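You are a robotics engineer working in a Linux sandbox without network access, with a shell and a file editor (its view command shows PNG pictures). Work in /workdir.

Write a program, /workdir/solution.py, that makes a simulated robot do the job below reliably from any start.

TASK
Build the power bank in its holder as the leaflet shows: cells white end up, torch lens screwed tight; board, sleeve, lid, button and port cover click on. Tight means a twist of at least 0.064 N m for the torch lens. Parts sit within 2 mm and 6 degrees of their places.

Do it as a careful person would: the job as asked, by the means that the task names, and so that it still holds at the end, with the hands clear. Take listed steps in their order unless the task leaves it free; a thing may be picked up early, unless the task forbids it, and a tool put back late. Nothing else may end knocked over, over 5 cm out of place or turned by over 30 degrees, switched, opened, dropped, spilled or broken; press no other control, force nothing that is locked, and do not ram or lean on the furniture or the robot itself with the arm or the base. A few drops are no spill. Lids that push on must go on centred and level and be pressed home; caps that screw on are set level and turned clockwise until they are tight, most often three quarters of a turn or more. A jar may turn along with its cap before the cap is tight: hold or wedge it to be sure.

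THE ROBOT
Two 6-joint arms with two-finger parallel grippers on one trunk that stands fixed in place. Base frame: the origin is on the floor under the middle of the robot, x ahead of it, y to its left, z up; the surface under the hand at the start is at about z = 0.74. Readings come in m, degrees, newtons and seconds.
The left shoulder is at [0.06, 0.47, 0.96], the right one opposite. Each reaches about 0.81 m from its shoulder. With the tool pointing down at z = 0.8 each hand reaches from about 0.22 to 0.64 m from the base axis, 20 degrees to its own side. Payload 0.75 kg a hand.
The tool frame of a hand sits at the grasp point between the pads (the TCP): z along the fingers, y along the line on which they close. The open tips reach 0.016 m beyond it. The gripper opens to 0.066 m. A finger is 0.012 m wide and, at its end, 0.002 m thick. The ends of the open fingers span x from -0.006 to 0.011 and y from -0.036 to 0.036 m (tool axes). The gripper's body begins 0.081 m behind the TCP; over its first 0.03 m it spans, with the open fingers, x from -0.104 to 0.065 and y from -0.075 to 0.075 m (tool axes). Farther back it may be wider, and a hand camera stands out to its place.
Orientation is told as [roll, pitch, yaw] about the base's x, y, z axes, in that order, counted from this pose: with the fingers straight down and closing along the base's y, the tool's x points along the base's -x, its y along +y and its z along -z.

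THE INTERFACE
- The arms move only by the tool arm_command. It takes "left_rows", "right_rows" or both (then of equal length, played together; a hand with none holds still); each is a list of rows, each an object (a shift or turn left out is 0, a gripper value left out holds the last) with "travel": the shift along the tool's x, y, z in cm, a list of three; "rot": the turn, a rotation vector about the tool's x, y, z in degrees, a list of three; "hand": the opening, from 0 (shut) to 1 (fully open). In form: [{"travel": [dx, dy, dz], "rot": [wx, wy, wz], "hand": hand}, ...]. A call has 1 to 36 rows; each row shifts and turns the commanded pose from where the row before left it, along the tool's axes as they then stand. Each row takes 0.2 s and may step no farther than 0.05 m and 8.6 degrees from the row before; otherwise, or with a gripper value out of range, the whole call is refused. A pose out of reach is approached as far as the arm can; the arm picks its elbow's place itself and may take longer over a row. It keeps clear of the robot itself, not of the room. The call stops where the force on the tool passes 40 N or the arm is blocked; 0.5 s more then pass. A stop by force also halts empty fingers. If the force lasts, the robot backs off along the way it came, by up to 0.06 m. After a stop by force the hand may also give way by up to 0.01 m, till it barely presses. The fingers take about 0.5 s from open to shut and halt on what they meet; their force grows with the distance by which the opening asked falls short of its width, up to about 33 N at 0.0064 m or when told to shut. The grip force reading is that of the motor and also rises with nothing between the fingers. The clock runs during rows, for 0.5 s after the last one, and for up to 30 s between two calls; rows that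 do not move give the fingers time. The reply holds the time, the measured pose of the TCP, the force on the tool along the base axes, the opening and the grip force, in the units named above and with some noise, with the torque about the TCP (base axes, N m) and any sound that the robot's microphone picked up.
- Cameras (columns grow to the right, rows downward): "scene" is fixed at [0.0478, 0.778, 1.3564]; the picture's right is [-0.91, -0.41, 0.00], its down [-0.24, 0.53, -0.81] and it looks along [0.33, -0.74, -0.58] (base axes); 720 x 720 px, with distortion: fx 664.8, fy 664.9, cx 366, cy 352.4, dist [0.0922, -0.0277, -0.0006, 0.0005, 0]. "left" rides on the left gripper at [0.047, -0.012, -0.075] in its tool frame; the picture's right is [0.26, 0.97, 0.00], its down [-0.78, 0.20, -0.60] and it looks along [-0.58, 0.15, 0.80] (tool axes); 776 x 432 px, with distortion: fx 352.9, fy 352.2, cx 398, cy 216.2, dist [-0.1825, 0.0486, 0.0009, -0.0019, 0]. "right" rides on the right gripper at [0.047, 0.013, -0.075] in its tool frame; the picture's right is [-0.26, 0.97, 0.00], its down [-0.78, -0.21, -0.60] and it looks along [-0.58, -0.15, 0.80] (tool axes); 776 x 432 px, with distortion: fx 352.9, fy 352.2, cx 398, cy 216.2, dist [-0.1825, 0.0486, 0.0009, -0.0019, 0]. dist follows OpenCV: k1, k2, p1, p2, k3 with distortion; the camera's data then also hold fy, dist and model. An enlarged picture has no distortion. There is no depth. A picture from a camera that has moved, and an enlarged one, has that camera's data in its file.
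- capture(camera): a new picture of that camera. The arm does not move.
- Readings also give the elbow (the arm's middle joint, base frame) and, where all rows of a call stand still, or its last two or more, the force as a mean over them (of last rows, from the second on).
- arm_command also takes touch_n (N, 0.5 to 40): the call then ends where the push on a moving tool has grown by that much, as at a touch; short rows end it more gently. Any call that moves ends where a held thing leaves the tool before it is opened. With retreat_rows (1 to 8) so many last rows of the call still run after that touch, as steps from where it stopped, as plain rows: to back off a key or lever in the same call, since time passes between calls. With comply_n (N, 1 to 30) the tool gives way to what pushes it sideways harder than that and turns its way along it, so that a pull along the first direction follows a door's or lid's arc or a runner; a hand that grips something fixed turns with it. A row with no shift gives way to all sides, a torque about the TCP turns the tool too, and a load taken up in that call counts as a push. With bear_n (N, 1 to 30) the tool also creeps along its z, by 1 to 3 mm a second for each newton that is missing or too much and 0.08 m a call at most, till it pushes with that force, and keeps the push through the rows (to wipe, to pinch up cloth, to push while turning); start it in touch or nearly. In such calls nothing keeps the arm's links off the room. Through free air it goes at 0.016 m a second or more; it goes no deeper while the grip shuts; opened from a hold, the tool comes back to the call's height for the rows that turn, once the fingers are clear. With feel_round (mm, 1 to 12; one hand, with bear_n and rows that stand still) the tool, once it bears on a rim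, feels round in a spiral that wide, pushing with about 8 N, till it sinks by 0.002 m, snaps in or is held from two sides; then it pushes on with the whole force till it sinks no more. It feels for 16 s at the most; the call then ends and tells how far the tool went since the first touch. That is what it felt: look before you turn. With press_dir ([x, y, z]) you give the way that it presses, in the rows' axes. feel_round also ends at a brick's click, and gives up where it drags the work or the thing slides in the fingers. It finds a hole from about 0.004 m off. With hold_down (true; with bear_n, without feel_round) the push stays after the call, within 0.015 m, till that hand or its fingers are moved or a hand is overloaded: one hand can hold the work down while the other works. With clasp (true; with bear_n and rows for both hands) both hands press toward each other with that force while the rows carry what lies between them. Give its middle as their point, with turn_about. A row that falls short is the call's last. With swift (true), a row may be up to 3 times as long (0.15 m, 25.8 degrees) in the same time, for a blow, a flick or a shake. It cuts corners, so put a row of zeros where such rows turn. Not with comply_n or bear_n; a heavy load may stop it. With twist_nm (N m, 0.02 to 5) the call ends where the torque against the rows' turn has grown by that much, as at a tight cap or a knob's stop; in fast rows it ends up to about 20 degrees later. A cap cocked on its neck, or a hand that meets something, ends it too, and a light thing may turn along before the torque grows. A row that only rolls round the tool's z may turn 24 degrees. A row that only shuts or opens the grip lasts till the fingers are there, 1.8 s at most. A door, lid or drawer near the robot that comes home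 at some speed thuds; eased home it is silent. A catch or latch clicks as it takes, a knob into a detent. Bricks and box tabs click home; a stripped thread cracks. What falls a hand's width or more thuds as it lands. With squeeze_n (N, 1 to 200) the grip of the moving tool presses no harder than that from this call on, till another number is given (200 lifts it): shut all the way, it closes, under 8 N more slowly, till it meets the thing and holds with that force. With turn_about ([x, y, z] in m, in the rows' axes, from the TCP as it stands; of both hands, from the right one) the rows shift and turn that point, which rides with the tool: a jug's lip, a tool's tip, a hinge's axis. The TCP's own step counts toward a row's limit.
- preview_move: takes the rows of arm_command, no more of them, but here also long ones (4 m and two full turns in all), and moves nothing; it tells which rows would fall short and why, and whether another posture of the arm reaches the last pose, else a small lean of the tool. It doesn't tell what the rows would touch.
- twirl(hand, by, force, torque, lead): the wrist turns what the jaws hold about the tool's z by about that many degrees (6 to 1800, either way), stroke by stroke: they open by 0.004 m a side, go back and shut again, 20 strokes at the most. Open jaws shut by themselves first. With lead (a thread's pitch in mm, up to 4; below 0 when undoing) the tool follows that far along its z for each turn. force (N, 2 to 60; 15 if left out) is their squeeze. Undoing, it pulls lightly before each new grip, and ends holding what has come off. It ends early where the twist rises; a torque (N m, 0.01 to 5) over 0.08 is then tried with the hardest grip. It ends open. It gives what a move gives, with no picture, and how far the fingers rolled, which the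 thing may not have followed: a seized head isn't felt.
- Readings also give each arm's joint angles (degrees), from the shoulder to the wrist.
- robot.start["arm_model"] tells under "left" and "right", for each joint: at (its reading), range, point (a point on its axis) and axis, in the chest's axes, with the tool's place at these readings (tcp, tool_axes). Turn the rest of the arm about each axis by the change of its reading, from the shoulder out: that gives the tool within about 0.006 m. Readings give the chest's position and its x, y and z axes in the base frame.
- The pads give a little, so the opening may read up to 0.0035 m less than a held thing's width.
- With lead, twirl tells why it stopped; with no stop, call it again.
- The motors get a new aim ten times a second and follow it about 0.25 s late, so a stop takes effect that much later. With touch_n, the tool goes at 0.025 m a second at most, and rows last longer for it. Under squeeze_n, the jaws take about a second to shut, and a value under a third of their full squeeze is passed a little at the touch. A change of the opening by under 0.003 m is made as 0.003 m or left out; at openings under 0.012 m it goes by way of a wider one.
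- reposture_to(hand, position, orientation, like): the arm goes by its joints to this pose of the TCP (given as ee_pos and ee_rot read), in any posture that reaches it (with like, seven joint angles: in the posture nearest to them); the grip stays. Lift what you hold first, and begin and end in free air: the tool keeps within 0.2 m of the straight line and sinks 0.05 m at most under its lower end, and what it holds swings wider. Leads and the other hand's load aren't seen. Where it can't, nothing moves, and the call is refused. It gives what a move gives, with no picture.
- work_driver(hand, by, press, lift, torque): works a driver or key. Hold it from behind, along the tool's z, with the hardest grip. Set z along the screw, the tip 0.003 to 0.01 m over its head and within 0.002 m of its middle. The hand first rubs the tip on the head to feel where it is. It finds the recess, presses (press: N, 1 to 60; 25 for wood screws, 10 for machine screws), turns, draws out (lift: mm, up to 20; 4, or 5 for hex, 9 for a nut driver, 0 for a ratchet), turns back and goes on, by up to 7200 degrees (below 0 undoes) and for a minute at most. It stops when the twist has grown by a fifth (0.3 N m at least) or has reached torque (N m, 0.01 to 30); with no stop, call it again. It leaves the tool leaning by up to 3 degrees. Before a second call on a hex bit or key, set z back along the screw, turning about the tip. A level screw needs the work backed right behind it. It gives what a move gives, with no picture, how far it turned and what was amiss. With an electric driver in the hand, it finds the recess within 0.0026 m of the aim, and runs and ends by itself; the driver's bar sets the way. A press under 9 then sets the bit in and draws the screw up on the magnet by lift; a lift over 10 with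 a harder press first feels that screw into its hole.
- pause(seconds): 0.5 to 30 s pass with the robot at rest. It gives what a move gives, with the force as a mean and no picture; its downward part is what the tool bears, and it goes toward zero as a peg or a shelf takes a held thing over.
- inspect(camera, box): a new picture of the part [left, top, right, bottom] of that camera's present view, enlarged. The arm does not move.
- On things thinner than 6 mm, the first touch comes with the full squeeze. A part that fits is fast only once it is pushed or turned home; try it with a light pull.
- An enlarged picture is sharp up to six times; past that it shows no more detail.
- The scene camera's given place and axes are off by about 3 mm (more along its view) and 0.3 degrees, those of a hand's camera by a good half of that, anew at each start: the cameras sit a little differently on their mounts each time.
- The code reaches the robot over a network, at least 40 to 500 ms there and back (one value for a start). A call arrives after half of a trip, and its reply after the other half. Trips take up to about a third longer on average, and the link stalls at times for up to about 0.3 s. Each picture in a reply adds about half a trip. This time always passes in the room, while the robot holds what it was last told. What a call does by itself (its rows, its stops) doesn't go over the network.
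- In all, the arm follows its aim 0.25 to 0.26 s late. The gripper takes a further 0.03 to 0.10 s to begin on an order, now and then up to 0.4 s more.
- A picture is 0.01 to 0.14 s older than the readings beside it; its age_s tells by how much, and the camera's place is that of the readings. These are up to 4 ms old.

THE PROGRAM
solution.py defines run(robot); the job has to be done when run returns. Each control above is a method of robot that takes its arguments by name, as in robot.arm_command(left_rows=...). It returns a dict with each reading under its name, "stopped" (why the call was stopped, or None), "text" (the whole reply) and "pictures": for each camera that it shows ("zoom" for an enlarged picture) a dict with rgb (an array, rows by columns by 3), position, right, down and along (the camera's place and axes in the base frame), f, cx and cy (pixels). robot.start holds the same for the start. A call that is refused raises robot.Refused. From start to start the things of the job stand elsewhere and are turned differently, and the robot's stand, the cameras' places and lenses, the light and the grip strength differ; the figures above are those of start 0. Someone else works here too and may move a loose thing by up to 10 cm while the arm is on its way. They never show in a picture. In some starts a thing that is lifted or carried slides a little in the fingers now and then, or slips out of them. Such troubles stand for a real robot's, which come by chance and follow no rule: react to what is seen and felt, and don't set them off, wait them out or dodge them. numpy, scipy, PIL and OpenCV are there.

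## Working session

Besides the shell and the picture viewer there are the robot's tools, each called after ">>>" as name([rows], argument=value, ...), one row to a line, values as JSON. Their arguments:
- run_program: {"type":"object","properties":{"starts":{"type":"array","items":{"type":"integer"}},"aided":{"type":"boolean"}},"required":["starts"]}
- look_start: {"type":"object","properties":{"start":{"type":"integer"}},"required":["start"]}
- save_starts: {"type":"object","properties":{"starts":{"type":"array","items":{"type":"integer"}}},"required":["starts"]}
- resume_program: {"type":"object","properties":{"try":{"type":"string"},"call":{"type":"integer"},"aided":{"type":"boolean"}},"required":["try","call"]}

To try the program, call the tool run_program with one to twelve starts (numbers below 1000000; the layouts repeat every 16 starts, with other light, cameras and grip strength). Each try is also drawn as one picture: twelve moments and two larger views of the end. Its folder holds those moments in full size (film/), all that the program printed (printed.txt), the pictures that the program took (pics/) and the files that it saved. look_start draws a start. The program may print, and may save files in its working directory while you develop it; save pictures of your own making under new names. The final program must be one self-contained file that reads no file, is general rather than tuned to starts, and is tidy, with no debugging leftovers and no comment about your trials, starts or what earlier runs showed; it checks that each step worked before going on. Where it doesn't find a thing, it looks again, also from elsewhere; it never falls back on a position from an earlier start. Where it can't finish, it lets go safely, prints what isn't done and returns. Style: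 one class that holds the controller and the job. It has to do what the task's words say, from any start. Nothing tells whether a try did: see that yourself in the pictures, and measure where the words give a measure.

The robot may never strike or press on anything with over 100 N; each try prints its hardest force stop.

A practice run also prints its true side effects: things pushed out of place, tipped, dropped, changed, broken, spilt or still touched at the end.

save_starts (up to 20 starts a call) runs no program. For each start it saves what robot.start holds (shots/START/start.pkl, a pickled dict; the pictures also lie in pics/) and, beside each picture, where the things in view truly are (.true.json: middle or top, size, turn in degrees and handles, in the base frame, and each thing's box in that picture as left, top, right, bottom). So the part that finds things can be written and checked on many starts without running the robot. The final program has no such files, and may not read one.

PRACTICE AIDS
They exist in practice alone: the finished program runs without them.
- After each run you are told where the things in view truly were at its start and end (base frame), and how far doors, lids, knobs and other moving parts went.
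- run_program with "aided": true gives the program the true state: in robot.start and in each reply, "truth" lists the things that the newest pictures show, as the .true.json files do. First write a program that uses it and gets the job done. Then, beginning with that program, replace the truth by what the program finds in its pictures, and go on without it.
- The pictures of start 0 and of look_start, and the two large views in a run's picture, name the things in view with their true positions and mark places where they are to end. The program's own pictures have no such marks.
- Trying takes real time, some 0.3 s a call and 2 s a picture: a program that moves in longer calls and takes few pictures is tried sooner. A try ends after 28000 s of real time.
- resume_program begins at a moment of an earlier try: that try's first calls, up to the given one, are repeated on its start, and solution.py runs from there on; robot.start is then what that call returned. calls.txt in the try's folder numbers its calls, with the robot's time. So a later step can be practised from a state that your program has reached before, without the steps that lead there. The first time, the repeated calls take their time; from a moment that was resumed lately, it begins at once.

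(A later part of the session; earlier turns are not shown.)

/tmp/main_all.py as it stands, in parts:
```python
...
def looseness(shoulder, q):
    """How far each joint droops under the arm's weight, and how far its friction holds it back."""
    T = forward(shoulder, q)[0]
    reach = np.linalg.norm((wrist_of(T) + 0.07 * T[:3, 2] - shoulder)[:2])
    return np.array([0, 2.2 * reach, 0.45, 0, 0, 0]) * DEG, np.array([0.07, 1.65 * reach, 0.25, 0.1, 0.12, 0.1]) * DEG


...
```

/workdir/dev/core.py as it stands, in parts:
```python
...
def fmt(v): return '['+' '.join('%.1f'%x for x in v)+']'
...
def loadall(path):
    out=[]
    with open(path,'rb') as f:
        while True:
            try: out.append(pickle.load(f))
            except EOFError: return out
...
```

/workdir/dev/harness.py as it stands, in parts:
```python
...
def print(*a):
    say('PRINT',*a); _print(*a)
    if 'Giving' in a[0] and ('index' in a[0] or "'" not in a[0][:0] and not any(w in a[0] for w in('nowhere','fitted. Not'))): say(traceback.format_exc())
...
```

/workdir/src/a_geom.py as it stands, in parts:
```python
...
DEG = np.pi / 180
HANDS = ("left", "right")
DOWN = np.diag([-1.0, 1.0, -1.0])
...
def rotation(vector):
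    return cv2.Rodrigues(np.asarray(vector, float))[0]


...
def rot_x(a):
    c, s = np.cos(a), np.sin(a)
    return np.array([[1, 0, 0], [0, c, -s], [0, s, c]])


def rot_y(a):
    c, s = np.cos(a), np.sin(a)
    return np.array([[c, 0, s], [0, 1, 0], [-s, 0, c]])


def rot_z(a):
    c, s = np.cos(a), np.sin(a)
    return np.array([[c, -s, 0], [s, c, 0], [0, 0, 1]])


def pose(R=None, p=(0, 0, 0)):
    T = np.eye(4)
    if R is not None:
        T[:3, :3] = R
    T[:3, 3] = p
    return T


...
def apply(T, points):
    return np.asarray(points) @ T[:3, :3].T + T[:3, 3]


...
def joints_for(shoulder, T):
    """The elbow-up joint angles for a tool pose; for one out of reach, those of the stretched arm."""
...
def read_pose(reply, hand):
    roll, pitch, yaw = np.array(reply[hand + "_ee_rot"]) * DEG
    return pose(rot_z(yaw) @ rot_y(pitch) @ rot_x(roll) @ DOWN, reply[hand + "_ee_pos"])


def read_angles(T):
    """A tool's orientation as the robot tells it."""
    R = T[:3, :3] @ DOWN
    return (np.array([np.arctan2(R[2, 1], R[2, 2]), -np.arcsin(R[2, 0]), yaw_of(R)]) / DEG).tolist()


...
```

View /workdir/dev/v/a.png

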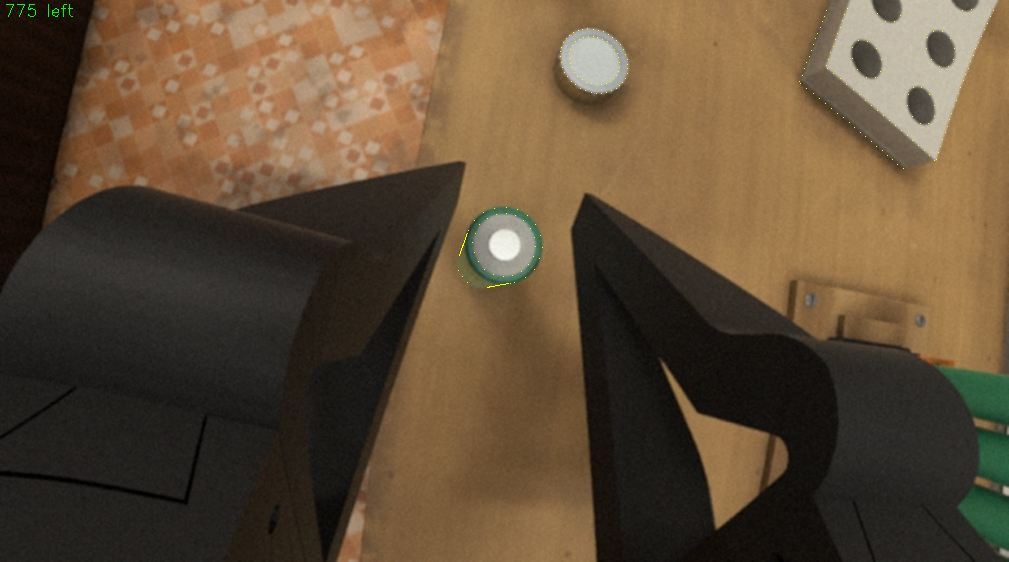

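```bash
cd /workdir; cat > dev/k23.py <<'E'
import sys; sys.path.insert(0,'/workdir/dev')
from core import *
def aims(d):
    T=loadall(d+'/tape.pkl'); st=T[0][3]; aim={h:read_pose(st,h) for h in HANDS}; out=[]
    chest=pose(np.array(st['chest axes']).T,st['chest position']); sh={h:apply(chest,st['arm_model'][h]['point'][1]) for h in HANDS}
    for n,name,kw,r in T[1:]:
        if name=='reposture_to':
            ro,pi,ya=np.array(kw['orientation'])*DEG; aim[kw['hand']]=pose(rot_z(ya)@rot_y(pi)@rot_x(ro)@DOWN,kw['position'])
        if name=='arm_command':
            for h in HANDS:
                rows=kw.get(h+'_rows')
                if not rows: continue
                for row in rows: aim[h]=aim[h]@pose(rotation(np.array(row['rot'])*DEG),np.array(row['travel'])/100)
                out.append(Record(n=n,h=h,rows=rows,aim=aim[h],read=read_pose(r,h),sh=sh[h],r=r))
    return out
if __name__=='__main__':
    for c in aims(sys.argv[1]):
        if int(sys.argv[2])<=c.n<=int(sys.argv[3]):
            qa,qr=joints_for(c.sh,c.aim),joints_for(c.sh,c.read); dr,fr=looseness(c.sh,qr)
            print(c.n,len(c.rows),'aim',fmt(c.aim[:3,3]*1000),'read',fmt(c.read[:3,3]*1000),'read-aim q',np.round((qr-qa)/DEG,2),'model sh %.2f %.2f'%((dr[1]-fr[1])/DEG,(dr[1]+fr[1])/DEG),'q1 %.0f'%(qr[1]/DEG))
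E
python3 dev/k23.py runs/028_start58 772 789; python3 dev/k23.py runs/028_start58 414 424;  python3 dev/k23.py runs/028_start58 489 498
```

```text
772 27 aim [401.2 155.3 844.4] read [403.0 162.5 851.0] read-aim q [ 0.74 -1.88  2.12 -0.11 -0.75  0.99] model sh 0.28 1.99 q1 50
774 5 aim [403.0 152.9 817.4] read [402.0 163.0 821.8] read-aim q [ 0.81 -2.02  3.08 -0.43 -0.81  0.77] model sh 0.28 1.98 q1 53
776 6 aim [402.3 154.3 810.8] read [401.5 163.1 814.9] read-aim q [ 0.7  -1.94  2.94 -0.34 -0.96  0.51] model sh 0.28 1.98 q1 53
777 6 aim [401.7 150.7 806.8] read [401.7 157.8 813.2] read-aim q [ 0.69 -2.17  2.74 -0.48 -0.99  0.58] model sh 0.29 2.00 q1 54
778 6 aim [401.2 150.3 806.8] read [400.3 158.9 812.0] read-aim q [ 0.74 -2.16  3.08 -0.57 -0.96  0.44] model sh 0.29 2.00 q1 55
779 6 aim [401.3 150.3 806.8] read [400.3 159.2 810.9] read-aim q [ 0.71 -1.69  2.6  -0.41 -0.46  0.58] model sh 0.29 2.00 q1 55
780 6 aim [401.4 150.3 806.8] read [401.9 157.5 815.5] read-aim q [ 0.68 -2.19  2.44 -0.27 -0.5   0.69] model sh 0.29 2.00 q1 54
781 6 aim [400.9 150.3 806.8] read [401.3 157.9 812.4] read-aim q [ 0.75 -1.94  2.53 -0.43 -0.8   0.84] model sh 0.29 2.00 q1 55
782 6 aim [400.7 150.3 806.8] read [400.9 158.3 812.4] read-aim q [ 0.75 -2.15  2.92 -0.42 -1.09  0.84] model sh 0.29 2.00 q1 54
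783 6 aim [400.6 150.3 806.8] read [400.9 159.1 813.0] read-aim q [ 0.78 -2.31  3.16 -0.31 -1.14  0.83] model sh 0.28 1.99 q1 54
784 6 aim [400.5 150.3 806.8] read [400.6 159.2 812.0] read-aim q [ 0.73 -2.22  3.24 -0.22 -1.23  0.7 ] model sh 0.28 1.99 q1 54
785 6 aim [400.4 150.3 806.8] read [401.0 158.6 813.7] read-aim q [ 0.73 -2.43  3.2  -0.24 -1.24  0.68] model sh 0.28 1.99 q1 54
786 6 aim [400.3 150.3 806.8] read [399.5 158.7 814.3] read-aim q [ 0.64 -2.54  3.36 -0.33 -1.08  0.56] model sh 0.28 1.99 q1 54
787 6 aim [400.6 150.3 806.8] read [399.0 158.9 814.4] read-aim q [ 0.62 -2.65  3.55 -0.42 -1.09  0.46] model sh 0.28 1.99 q1 54
788 4 aim [401.1 149.4 863.8] read [397.2 159.6 855.7] read-aim q [ 0.58 -0.45  2.89 -0.65 -0.79  0.56] model sh 0.28 1.98 q1 50
789 27 aim [287.0 84.1 944.8] read [287.3 93.9 943.2] read-aim q [ 0.62 -0.95  2.01 -0.38 -0.08  1.03] model sh 0.26 1.82 q1 30
414 27 aim [626.7 340.2 854.2] read [627.1 341.7 855.8] read-aim q [ 0.29  0.28 -0.97 -0.54  1.29  0.75] model sh 0.30 2.10 q1 41
416 5 aim [625.1 339.3 824.0] read [625.7 341.0 824.3] read-aim q [ 0.33  0.5  -1.19 -0.65  1.52  0.63] model sh 0.30 2.10 q1 44
418 6 aim [625.9 339.4 819.4] read [625.6 340.6 820.6] read-aim q [ 0.23  0.07 -0.51 -0.5   0.96  0.75] model sh 0.30 2.09 q1 44
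419 6 aim [624.4 339.1 815.6] read [621.6 341.9 812.6] read-aim q [ 0.35  0.19  0.04 -0.64  0.76  0.78] model sh 0.30 2.08 q1 44
420 3 aim [624.4 339.1 815.6] read [621.6 341.0 812.3] read-aim q [ 0.3   0.26 -0.03 -0.75  0.77  0.79] model sh 0.30 2.08 q1 44
421 4 aim [626.9 337.6 869.0] read [619.5 340.4 844.2] read-aim q [ 0.29  2.08  0.58 -0.7   0.31  0.64] model sh 0.30 2.08 q1 41
423 18 aim [587.0 143.2 897.3] read [585.9 145.9 895.8] read-aim q [ 0.19  0.06  0.03 -0.11  0.63  0.24] model sh 0.32 2.25 q1 49
489 22 aim [588.4 351.5 852.8] read [590.2 353.5 851.1] read-aim q [ 0.56  0.67 -1.13 -1.66  1.18  1.95] model sh 0.27 1.89 q1 31
491 4 aim [584.7 351.5 822.6] read [586.0 356.3 822.4] read-aim q [ 0.81  0.32 -0.92 -2.    1.37  2.34] model sh 0.27 1.86 q1 33
493 6 aim [585.8 351.8 818.2] read [585.4 355.5 815.1] read-aim q [ 0.61  0.41 -0.38 -1.57  0.71  1.79] model sh 0.27 1.87 q1 34
494 6 aim [584.2 350.2 817.1] read [584.2 354.7 814.3] read-aim q [ 0.76  0.5  -0.73 -2.07  1.21  2.38] model sh 0.27 1.86 q1 34
495 6 aim [583.5 349.5 816.7] read [584.7 352.8 816.2] read-aim q [ 0.71  0.26 -0.62 -2.18  0.75  2.57] model sh 0.27 1.86 q1 33
496 6 aim [582.8 349.4 815.8] read [581.9 353.5 813.1] read-aim q [ 0.68  0.28 -0.24 -1.89  0.69  2.2 ] model sh 0.26 1.85 q1 33
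497 3 aim [582.8 349.4 815.8] read [581.5 353.4 812.7] read-aim q [ 0.65  0.34 -0.32 -1.88  0.93  2.09] model sh 0.26 1.85 q1 33
498 4 aim [585.3 348.4 866.6] read [580.1 354.1 844.5] read-aim q [ 0.59  2.35 -0.3  -0.97  1.14  1.26] model sh 0.26 1.85 q1 30
```

```bash
cd /workdir; cat > dev/k24.py <<'E'
import sys; sys.path.insert(0,'/workdir/dev')
from k23 import *
for d in sys.argv[1:]:
    A=aims(d)
    for h in HANDS:
        C=[c for c in A if c.h==h]
        if len(C)<60: continue
        e=np.array([(joints_for(c.sh,c.read)-joints_for(c.sh,c.aim))/DEG for c in C])
        k=len(C)//8
        print(d[-2:],h[0],len(C),' '.join('%.1f/%.1f/%.1f'%tuple(np.median(e[i*k:(i+1)*k],0)[[0,2,5]]) for i in range(8)))
E
python3 dev/k24.py runs/028_*
```

```text
48 l 470 0.0/0.3/-0.1 0.0/-0.1/-0.1 0.0/-0.1/0.0 0.0/-0.1/0.1 -0.0/-0.1/0.1 -0.0/0.2/-0.0 0.0/0.3/-0.1 -0.0/0.5/-0.2
48 r 93 0.1/0.6/0.0 -0.0/0.3/0.1 -0.1/0.5/-0.2 -0.0/0.5/0.2 0.0/0.8/-0.3 -0.1/0.9/-0.1 -0.1/0.5/-0.2 -0.1/0.5/-0.2
49 l 421 -0.1/0.5/-0.1 -0.1/1.4/-0.1 -0.1/1.7/-0.2 -0.1/1.8/-0.4 -0.2/1.3/-0.5 -0.0/0.8/-0.2 0.1/0.5/1.4 0.1/2.3/-0.5
50 l 415 0.1/0.4/0.0 0.0/0.4/0.1 -0.1/0.6/-0.1 -0.1/0.4/-0.1 -0.3/-0.4/-0.3 0.1/-0.5/0.0 0.2/-0.8/0.3 -0.0/0.0/0.1
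50 r 108 0.1/0.6/0.0 -0.1/0.6/0.1 -0.1/-0.2/0.2 0.2/-0.1/0.3 0.1/0.1/0.1 0.3/-0.5/0.8 0.3/-0.3/0.6 0.2/0.1/0.2
51 l 340 0.1/0.7/0.1 0.2/1.4/0.2 0.3/0.9/0.4 0.3/0.7/0.5 0.4/0.6/0.5 0.4/0.1/0.7 0.3/0.0/0.3 0.5/0.5/0.3
51 r 115 0.1/0.4/-0.1 -0.1/-0.2/0.1 -0.1/-0.5/0.2 0.1/-0.3/0.2 0.1/-1.1/-0.4 0.1/-1.4/0.2 0.1/-0.5/-0.1 0.2/-0.5/0.1
52 l 382 -0.0/0.1/-0.0 -0.0/-0.9/-0.2 0.0/-1.2/-0.1 0.0/-0.7/0.2 0.2/0.1/0.2 0.2/-0.4/0.9 0.1/0.1/2.4 0.1/-0.8/2.7
52 r 181 0.0/0.4/0.0 -0.1/0.5/-0.2 -0.3/0.8/-0.4 -0.3/0.8/-0.3 -0.4/1.3/-0.4 -0.2/0.1/-0.1 0.0/0.6/-0.1 0.1/0.3/-0.0
53 l 342 0.1/0.7/0.0 0.1/0.6/0.1 0.2/0.5/0.1 0.3/0.9/0.4 0.2/1.4/0.1 0.3/1.4/0.2 0.2/1.4/0.0 0.3/1.3/0.3
54 l 395 -0.0/0.1/-0.1 0.0/-0.1/0.1 0.1/-0.4/0.2 0.1/0.3/0.1 0.1/0.6/0.0 0.0/0.7/0.1 -0.1/1.2/0.1 -0.0/0.5/0.0
54 r 183 -0.1/0.5/-0.0 -0.1/0.0/-0.0 -0.1/0.1/-0.1 -0.0/-0.0/0.0 -0.4/0.1/-0.1 -0.4/0.2/0.1 -0.4/-0.1/-0.3 -0.3/-0.3/0.1
55 l 131 -0.1/0.6/-0.2 0.2/0.3/-0.1 0.2/0.2/-0.3 0.1/0.3/-0.3 0.1/0.4/-0.1 0.2/0.5/-0.0 0.3/0.3/-0.2 0.1/0.2/-0.1
56 l 298 -0.0/0.4/0.0 -0.0/1.0/0.1 -0.2/1.4/-0.4 -0.2/1.2/-0.1 -0.2/1.4/-0.5 -0.4/0.6/-0.6 -0.4/0.8/-0.8 -0.4/0.4/-0.5
56 r 487 0.0/1.2/0.2 0.2/2.3/0.4 0.1/2.7/0.2 0.1/2.2/0.5 0.0/5.3/0.3 0.1/4.0/1.0 0.0/4.6/0.4 0.5/6.4/1.3
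57 l 362 0.1/0.3/-0.0 0.3/0.1/0.3 0.3/-0.1/0.3 0.2/0.2/0.3 0.1/0.2/0.1 0.1/0.2/0.1 0.0/-0.1/-0.2 0.0/0.5/-0.1
57 r 156 -0.1/0.6/-0.1 -0.2/0.6/-0.1 -0.2/0.3/0.1 -0.3/1.0/-0.1 -0.2/0.9/-0.0 -0.1/1.3/-0.0 0.4/0.7/-0.4 -0.6/1.3/-0.2
58 l 625 0.1/0.7/0.2 0.2/1.1/0.1 0.3/1.0/0.2 0.3/-0.3/0.5 0.5/-0.1/1.0 0.7/1.8/1.1 0.7/1.4/1.1 0.8/1.7/1.3
61 l 357 -0.0/0.2/-0.1 0.0/0.2/0.1 0.0/0.2/0.1 0.0/0.2/0.2 0.0/0.4/0.2 0.1/0.8/0.4 -0.0/1.1/0.4 -0.0/0.8/0.6
61 r 93 -0.0/0.9/-0.1 0.0/0.5/0.0 -0.0/0.4/0.0 -0.0/0.2/-0.1 -0.2/0.2/-0.3 -0.4/0.2/-0.4 -0.3/0.2/-0.3 -0.4/0.1/-0.4
```

```bash
cd /workdir; cat > dev/k25.py <<'E'
import sys; sys.path.insert(0,'/workdir/dev')
from core import *
def aims(T,step,end=None):
    st=T[0][3]; aim={h:read_pose(st,h) for h in HANDS}; out=[]
    chest=pose(np.array(st['chest axes']).T,st['chest position']); sh={h:apply(chest,st['arm_model'][h]['point'][1]) for h in HANDS}
    for n,name,kw,r in T[1:]:
        if name=='reposture_to':
            ro,pi,ya=np.array(kw['orientation'])*DEG; aim[kw['hand']]=pose(rot_z(ya)@rot_y(pi)@rot_x(ro)@DOWN,kw['position'])
        if name=='arm_command':
            for h in HANDS:
                rows=kw.get(h+'_rows')
                if not rows: continue
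                for row in rows: aim[h]=step(aim[h],np.array(row['travel']),np.array(row['rot']))
                if end: aim[h]=end(aim[h])
                out.append((joints_for(sh[h],read_pose(r,h))-joints_for(sh[h],aim[h]))/DEG)
    return np.array(out)
def plain(A,t,r): return A@pose(rotation(r*DEG),t/100)
def rounded(A,a,b):
    ro,pi,ya=np.round(read_angles(A),b)*DEG
    return pose(rot_z(ya)@rot_y(pi)@rot_x(ro)@DOWN,np.round(A[:3,3],a))
H={'plain':(plain,None)}
for a in(1,2,3):
    for b in(1,2,9): H['row%d_%d'%(a,b)]=(lambda A,t,r,a=a,b=b:plain(A,t.round(a),r.round(b)),None)
H['row9_1']=(lambda A,t,r:plain(A,t,r.round(1)),None)
for a in (3,4):
    for b in(1,2): H['end%d_%d'%(a,b)]=(plain,lambda A,a=a,b=b:rounded(A,a,b)); H['each%d_%d'%(a,b)]=(lambda A,t,r,a=a,b=b:rounded(plain(A,t,r),a,b),None)
Ts=[loadall('runs/028_start%d/tape.pkl'%s) for s in(51,53,57,61)]
for k,(step,end) in H.items():
    print(k,[np.round(np.sqrt(np.median(aims(T,step,end)**2,0))[[0,2]],2) for T in Ts])
E
python3 dev/k25.py
```

```text
plain [array([0.28, 0.64]), array([0.21, 0.9 ]), array([0.21, 0.37]), array([0.11, 0.45])]
row1_1 [array([0.46, 2.4 ]), array([0.61, 5.97]), array([1.15, 2.23]), array([0.65, 4.29])]
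row1_2 [array([0.37, 4.57]), array([0.49, 3.76]), array([0.79, 2.46]), array([0.49, 4.12])]
row1_9 [array([0.36, 4.83]), array([0.47, 3.38]), array([0.78, 2.42]), array([0.49, 4.02])]
row2_1 [array([0.21, 4.28]), array([0.84, 2.27]), array([0.31, 1.01]), array([0.38, 1.17])]
row2_2 [array([0.1 , 0.36]), array([0.06, 0.41]), array([0.09, 0.44]), array([0.09, 0.44])]
row2_9 [array([0.1, 0.4]), array([0.07, 0.78]), array([0.12, 0.42]), array([0.1 , 0.49])]
row3_1 [array([0.21, 4.56]), array([0.64, 2.21]), array([0.32, 0.97]), array([0.35, 1.14])]
row3_2 [array([0.24, 0.72]), array([0.19, 0.51]), array([0.17, 0.4 ]), array([0.1 , 0.44])]
row3_9 [array([0.28, 0.63]), array([0.19, 0.86]), array([0.21, 0.37]), array([0.11, 0.46])]
row9_1 [array([0.21, 4.58]), array([0.62, 2.17]), array([0.32, 0.97]), array([0.35, 1.14])]
end3_1 [array([0.62, 1.17]), array([0.18, 1.22]), array([0.23, 0.61]), array([0.16, 0.86])]
each3_1 [array([3.55, 5.02]), array([4.89, 3.36]), array([1.37, 6.1 ]), array([ 2.62, 13.64])]
end3_2 [array([0.92, 1.04]), array([0.2 , 1.75]), array([0.2 , 0.88]), array([0.3 , 0.65])]
each3_2 [array([0.99, 5.18]), array([ 5.65, 13.66]), array([1.35, 7.51]), array([1.22, 4.81])]
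end4_1 [array([0.16, 0.95]), array([0.32, 0.85]), array([0.22, 0.58]), array([0.12, 0.35])]
each4_1 [array([0.46, 3.35]), array([0.41, 0.95]), array([0.49, 0.93]), array([0.25, 1.22])]
end4_2 [array([0.23, 0.63]), array([0.19, 1.05]), array([0.21, 0.39]), array([0.12, 0.42])]
each4_2 [array([0.24, 0.96]), array([0.23, 0.91]), array([0.21, 0.63]), array([0.13, 0.57])]
```

```bash
cd /workdir; sed -i "s#aim\[h\]=aim\[h\]@pose(rotation(np.array(row\['rot'\])\*DEG),np.array(row\['travel'\])/100)#aim[h]=aim[h]@pose(rotation(np.round(row['rot'],2)*DEG),np.round(row['travel'],2)/100)#" dev/k23.py; python3 dev/k24.py runs/028_*
```

```text
48 l 470 -0.0/0.4/-0.1 0.0/0.3/-0.0 0.1/0.4/0.0 0.1/0.3/-0.0 -0.1/0.3/0.0 -0.0/0.2/-0.0 -0.1/0.2/-0.1 -0.0/0.2/-0.0
48 r 93 0.1/0.6/0.1 0.1/0.3/0.1 -0.1/0.3/-0.1 0.0/0.4/0.4 0.1/0.4/-0.2 -0.0/0.5/-0.0 -0.1/0.2/-0.2 -0.1/0.4/-0.0
49 l 421 -0.0/0.5/0.0 -0.0/0.5/-0.1 0.0/0.4/-0.0 -0.0/0.4/0.1 -0.1/0.3/-0.0 0.0/0.1/0.2 0.1/-0.1/1.4 -0.1/1.8/-0.4
50 l 415 -0.0/0.5/-0.1 0.0/0.3/0.0 -0.0/0.3/-0.1 -0.1/0.3/-0.1 -0.1/0.2/-0.0 -0.1/0.3/0.0 -0.1/0.4/0.0 -0.1/0.4/-0.1
50 r 108 0.0/0.7/-0.0 -0.1/0.7/-0.0 -0.1/-0.1/0.0 0.1/-0.0/0.1 -0.1/0.0/-0.1 -0.0/-0.2/0.2 -0.1/-0.1/-0.1 -0.1/0.0/-0.1
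51 l 340 0.0/0.5/0.0 0.1/0.5/0.0 0.1/0.3/0.0 0.0/0.3/0.0 0.1/0.3/0.1 0.0/0.3/0.2 -0.0/0.2/-0.0 0.1/0.3/0.0
51 r 115 0.0/0.5/-0.1 -0.0/0.1/0.1 -0.1/0.5/0.0 0.1/0.4/-0.1 0.1/0.4/-0.1 0.0/0.4/-0.1 -0.1/0.2/-0.2 -0.1/-0.0/-0.2
52 l 382 0.0/0.3/0.1 0.0/0.5/0.0 0.1/0.4/-0.1 0.0/0.2/0.0 0.0/0.3/0.1 0.2/-0.3/0.7 0.1/-0.2/2.5 0.1/-1.0/2.9
52 r 181 0.0/0.4/0.0 -0.0/0.6/-0.2 -0.1/0.7/-0.1 -0.1/0.5/0.0 -0.1/0.7/-0.1 -0.1/0.2/-0.0 -0.0/0.5/-0.0 -0.0/0.2/0.0
53 l 342 0.0/0.5/0.0 0.0/0.3/-0.0 0.0/0.3/-0.1 0.0/0.3/0.0 0.0/0.5/0.1 0.1/0.5/0.1 0.0/0.4/-0.0 -0.0/0.4/-0.0
54 l 395 -0.0/0.3/-0.0 0.0/0.2/0.0 0.0/0.3/0.0 -0.0/0.2/-0.0 -0.1/0.2/-0.1 0.0/0.2/-0.0 -0.1/0.4/-0.0 -0.0/0.3/-0.0
54 r 183 -0.0/0.5/0.0 -0.0/0.5/-0.2 -0.0/0.5/-0.2 0.1/0.4/0.1 -0.3/0.3/-0.1 -0.3/0.3/0.1 -0.3/0.4/-0.4 -0.3/0.4/-0.2
55 l 131 -0.0/0.6/-0.1 0.2/0.3/-0.1 0.2/0.2/-0.2 0.0/0.2/-0.2 0.0/0.2/-0.1 0.2/0.3/0.0 0.2/0.2/-0.1 0.1/0.2/-0.1
56 l 298 0.0/0.4/-0.0 0.1/0.5/0.1 -0.0/0.4/0.0 -0.0/0.5/-0.1 -0.0/0.5/-0.0 -0.1/0.6/-0.1 -0.0/0.3/-0.0 -0.0/0.4/0.1
56 r 487 0.0/0.4/0.1 -0.0/0.3/-0.1 0.0/0.4/0.0 -0.1/0.4/0.0 -0.1/0.5/0.1 -0.1/0.4/0.1 -0.2/0.4/-0.0 0.3/0.2/0.1
57 l 362 0.0/0.5/0.0 0.0/0.3/-0.0 -0.0/0.3/-0.0 0.0/0.3/-0.0 0.0/0.3/-0.0 -0.0/0.2/0.0 -0.0/0.2/-0.3 -0.0/0.6/-0.0
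57 r 156 -0.1/0.4/-0.1 -0.2/0.7/-0.1 -0.1/0.4/0.1 -0.2/0.8/0.0 -0.1/0.6/0.2 -0.0/0.8/0.2 0.6/0.0/0.0 -0.3/0.8/-0.1
58 l 625 -0.0/0.6/-0.0 -0.0/0.5/-0.1 0.0/0.6/0.0 0.0/0.3/-0.0 0.0/0.5/0.1 0.0/0.6/0.0 0.0/0.5/-0.1 0.0/0.4/0.0
61 l 357 -0.1/0.2/-0.1 -0.0/0.2/0.0 -0.0/0.2/-0.0 0.0/0.1/-0.1 -0.0/0.3/-0.0 0.1/0.5/0.0 0.0/0.8/0.0 -0.0/0.8/0.0
61 r 93 0.0/0.9/-0.2 0.1/0.4/0.0 0.0/0.3/-0.0 0.0/0.1/-0.2 -0.1/0.1/-0.2 -0.2/0.3/-0.3 -0.0/0.4/-0.2 -0.2/0.2/-0.2
```

```bash
cd /workdir; cat > dev/k26.py <<'E'
import sys; sys.path.insert(0,'/workdir/dev')
from k23 import *
import collections
cnt=collections.Counter()
for d in sorted(glob.glob('runs/028_*')):
    T=loadall(d+'/tape.pkl'); rep=[(t[0],t[2]['hand'][0]) for t in T if t[1]=='reposture_to']
    odd=[]
    for t in T[1:]:
        if t[1] in('arm_command','reposture_to'):
            ex=[l for l in t[3]['text'].split('\n') if l and not l.startswith(('left_','right_','chest','t:','left joints','right joints','stops so far'))]
            for l in ex:
                if 'snap' not in l: odd.append((t[0],l[:150]))
    print(d[-2:],'reposture',rep[2:12]); 
    for o in odd[:5]: print('    ',o)
E
python3 dev/k26.py; python3 dev/k23.py runs/028_start54 0 9999 | awk '{print}' | grep -c .
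```

```text
48 reposture [(580, 'l'), (590, 'l')]
     (579, 'stopped in row 23 (left hand): the torque grew by the amount asked; the commanded pose is now the measured one')
     (589, 'stopped in row 6 (left hand): the torque grew by the amount asked; the commanded pose is now the measured one')
49 reposture []
     (496, "left hand out of reach, approached as far as the arm can: row 2 (row 2: the arm can't take that pose from this posture; short by 0.012 m and 1.0 degre")
     (506, "left hand out of reach, approached as far as the arm can: row 1 (row 1: the arm can't take that pose from this posture; short by 0.01 m and 0.0 degree")
     (522, "left hand out of reach, approached as far as the arm can: row 11 (row 11: the arm can't take that pose from this posture; short by 0.006 m and 0.0 deg")
     (539, 'heard: thud')
     (541, 'left hand out of reach, approached as far as the arm can: row 35 (row 35: joint 5 at its end (1 is at the shoulder); short by 0.003 m and 2.0 degrees)')
50 reposture [(298, 'l'), (718, 'l'), (730, 'l')]
     (297, 'stopped in row 8 (left hand): the held thing left the tool; the commanded pose is now the measured one')
     (717, 'stopped in row 8 (left hand): the torque grew by the amount asked; the commanded pose is now the measured one')
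     (729, 'stopped in row 3 (left hand): the torque grew by the amount asked; the commanded pose is now the measured one')
51 reposture []
52 reposture [(398, 'l'), (531, 'r')]
     (397, 'heard: thud')
     (397, 'stopped in row 7 (left hand): the held thing left the tool; the commanded pose is now the measured one')
     (530, 'stopped in row 4 (right hand): the held thing left the tool; the commanded pose is now the measured one')
     (630, "left hand out of reach, approached as far as the arm can: row 1 (row 1: the arm would meet the robot's body; short by 0.007 m and 0.0 degrees)")
     (720, "left hand out of reach, approached as far as the arm can: row 6 (row 6: the arm would meet the robot's body; short by 0.012 m and 0.0 degrees)")
53 reposture []
54 reposture [(98, 'l'), (266, 'l'), (633, 'l'), (644, 'l')]
     (97, 'stopped in row 5 (left hand): the held thing left the tool; the commanded pose is now the measured one')
     (265, 'stopped in row 4 (left hand): the held thing left the tool; the commanded pose is now the measured one')
     (632, 'stopped in row 4 (left hand): the torque grew by the amount asked; the commanded pose is now the measured one')
     (643, 'stopped in row 5 (left hand): the torque grew by the amount asked; the commanded pose is now the measured one')
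55 reposture []
56 reposture [(1038, 'r')]
     (1037, 'stopped in row 1 (right hand): the force on the tool passed its limit at 40 N (the readings are from after the stop); the commanded pose is now the me')
57 reposture [(279, 'l'), (665, 'l')]
     (278, 'stopped in row 1 (left hand): the held thing left the tool; the commanded pose is now the measured one')
     (664, 'stopped in row 4 (left hand): the held thing left the tool; the commanded pose is now the measured one')
58 reposture []
61 reposture []
     (456, "right hand out of reach, approached as far as the arm can: row 5 (row 5: the arm would meet the robot's body; short by 0.005 m and 1.0 degrees)")
     (469, "left hand out of reach, approached as far as the arm can: row 3 (row 3: the arm would meet the robot's body; short by 0.009 m and 0.0 degrees)")
     (471, "left hand out of reach, approached as far as the arm can: row 4 (row 4: the arm would meet the robot's body; short by 0.003 m and 0.0 degrees)")
     (472, "left hand out of reach, approached as far as the arm can: row 5 (row 5: the arm would meet the robot's body; short by 0.003 m and 0.0 degrees)")
578
```

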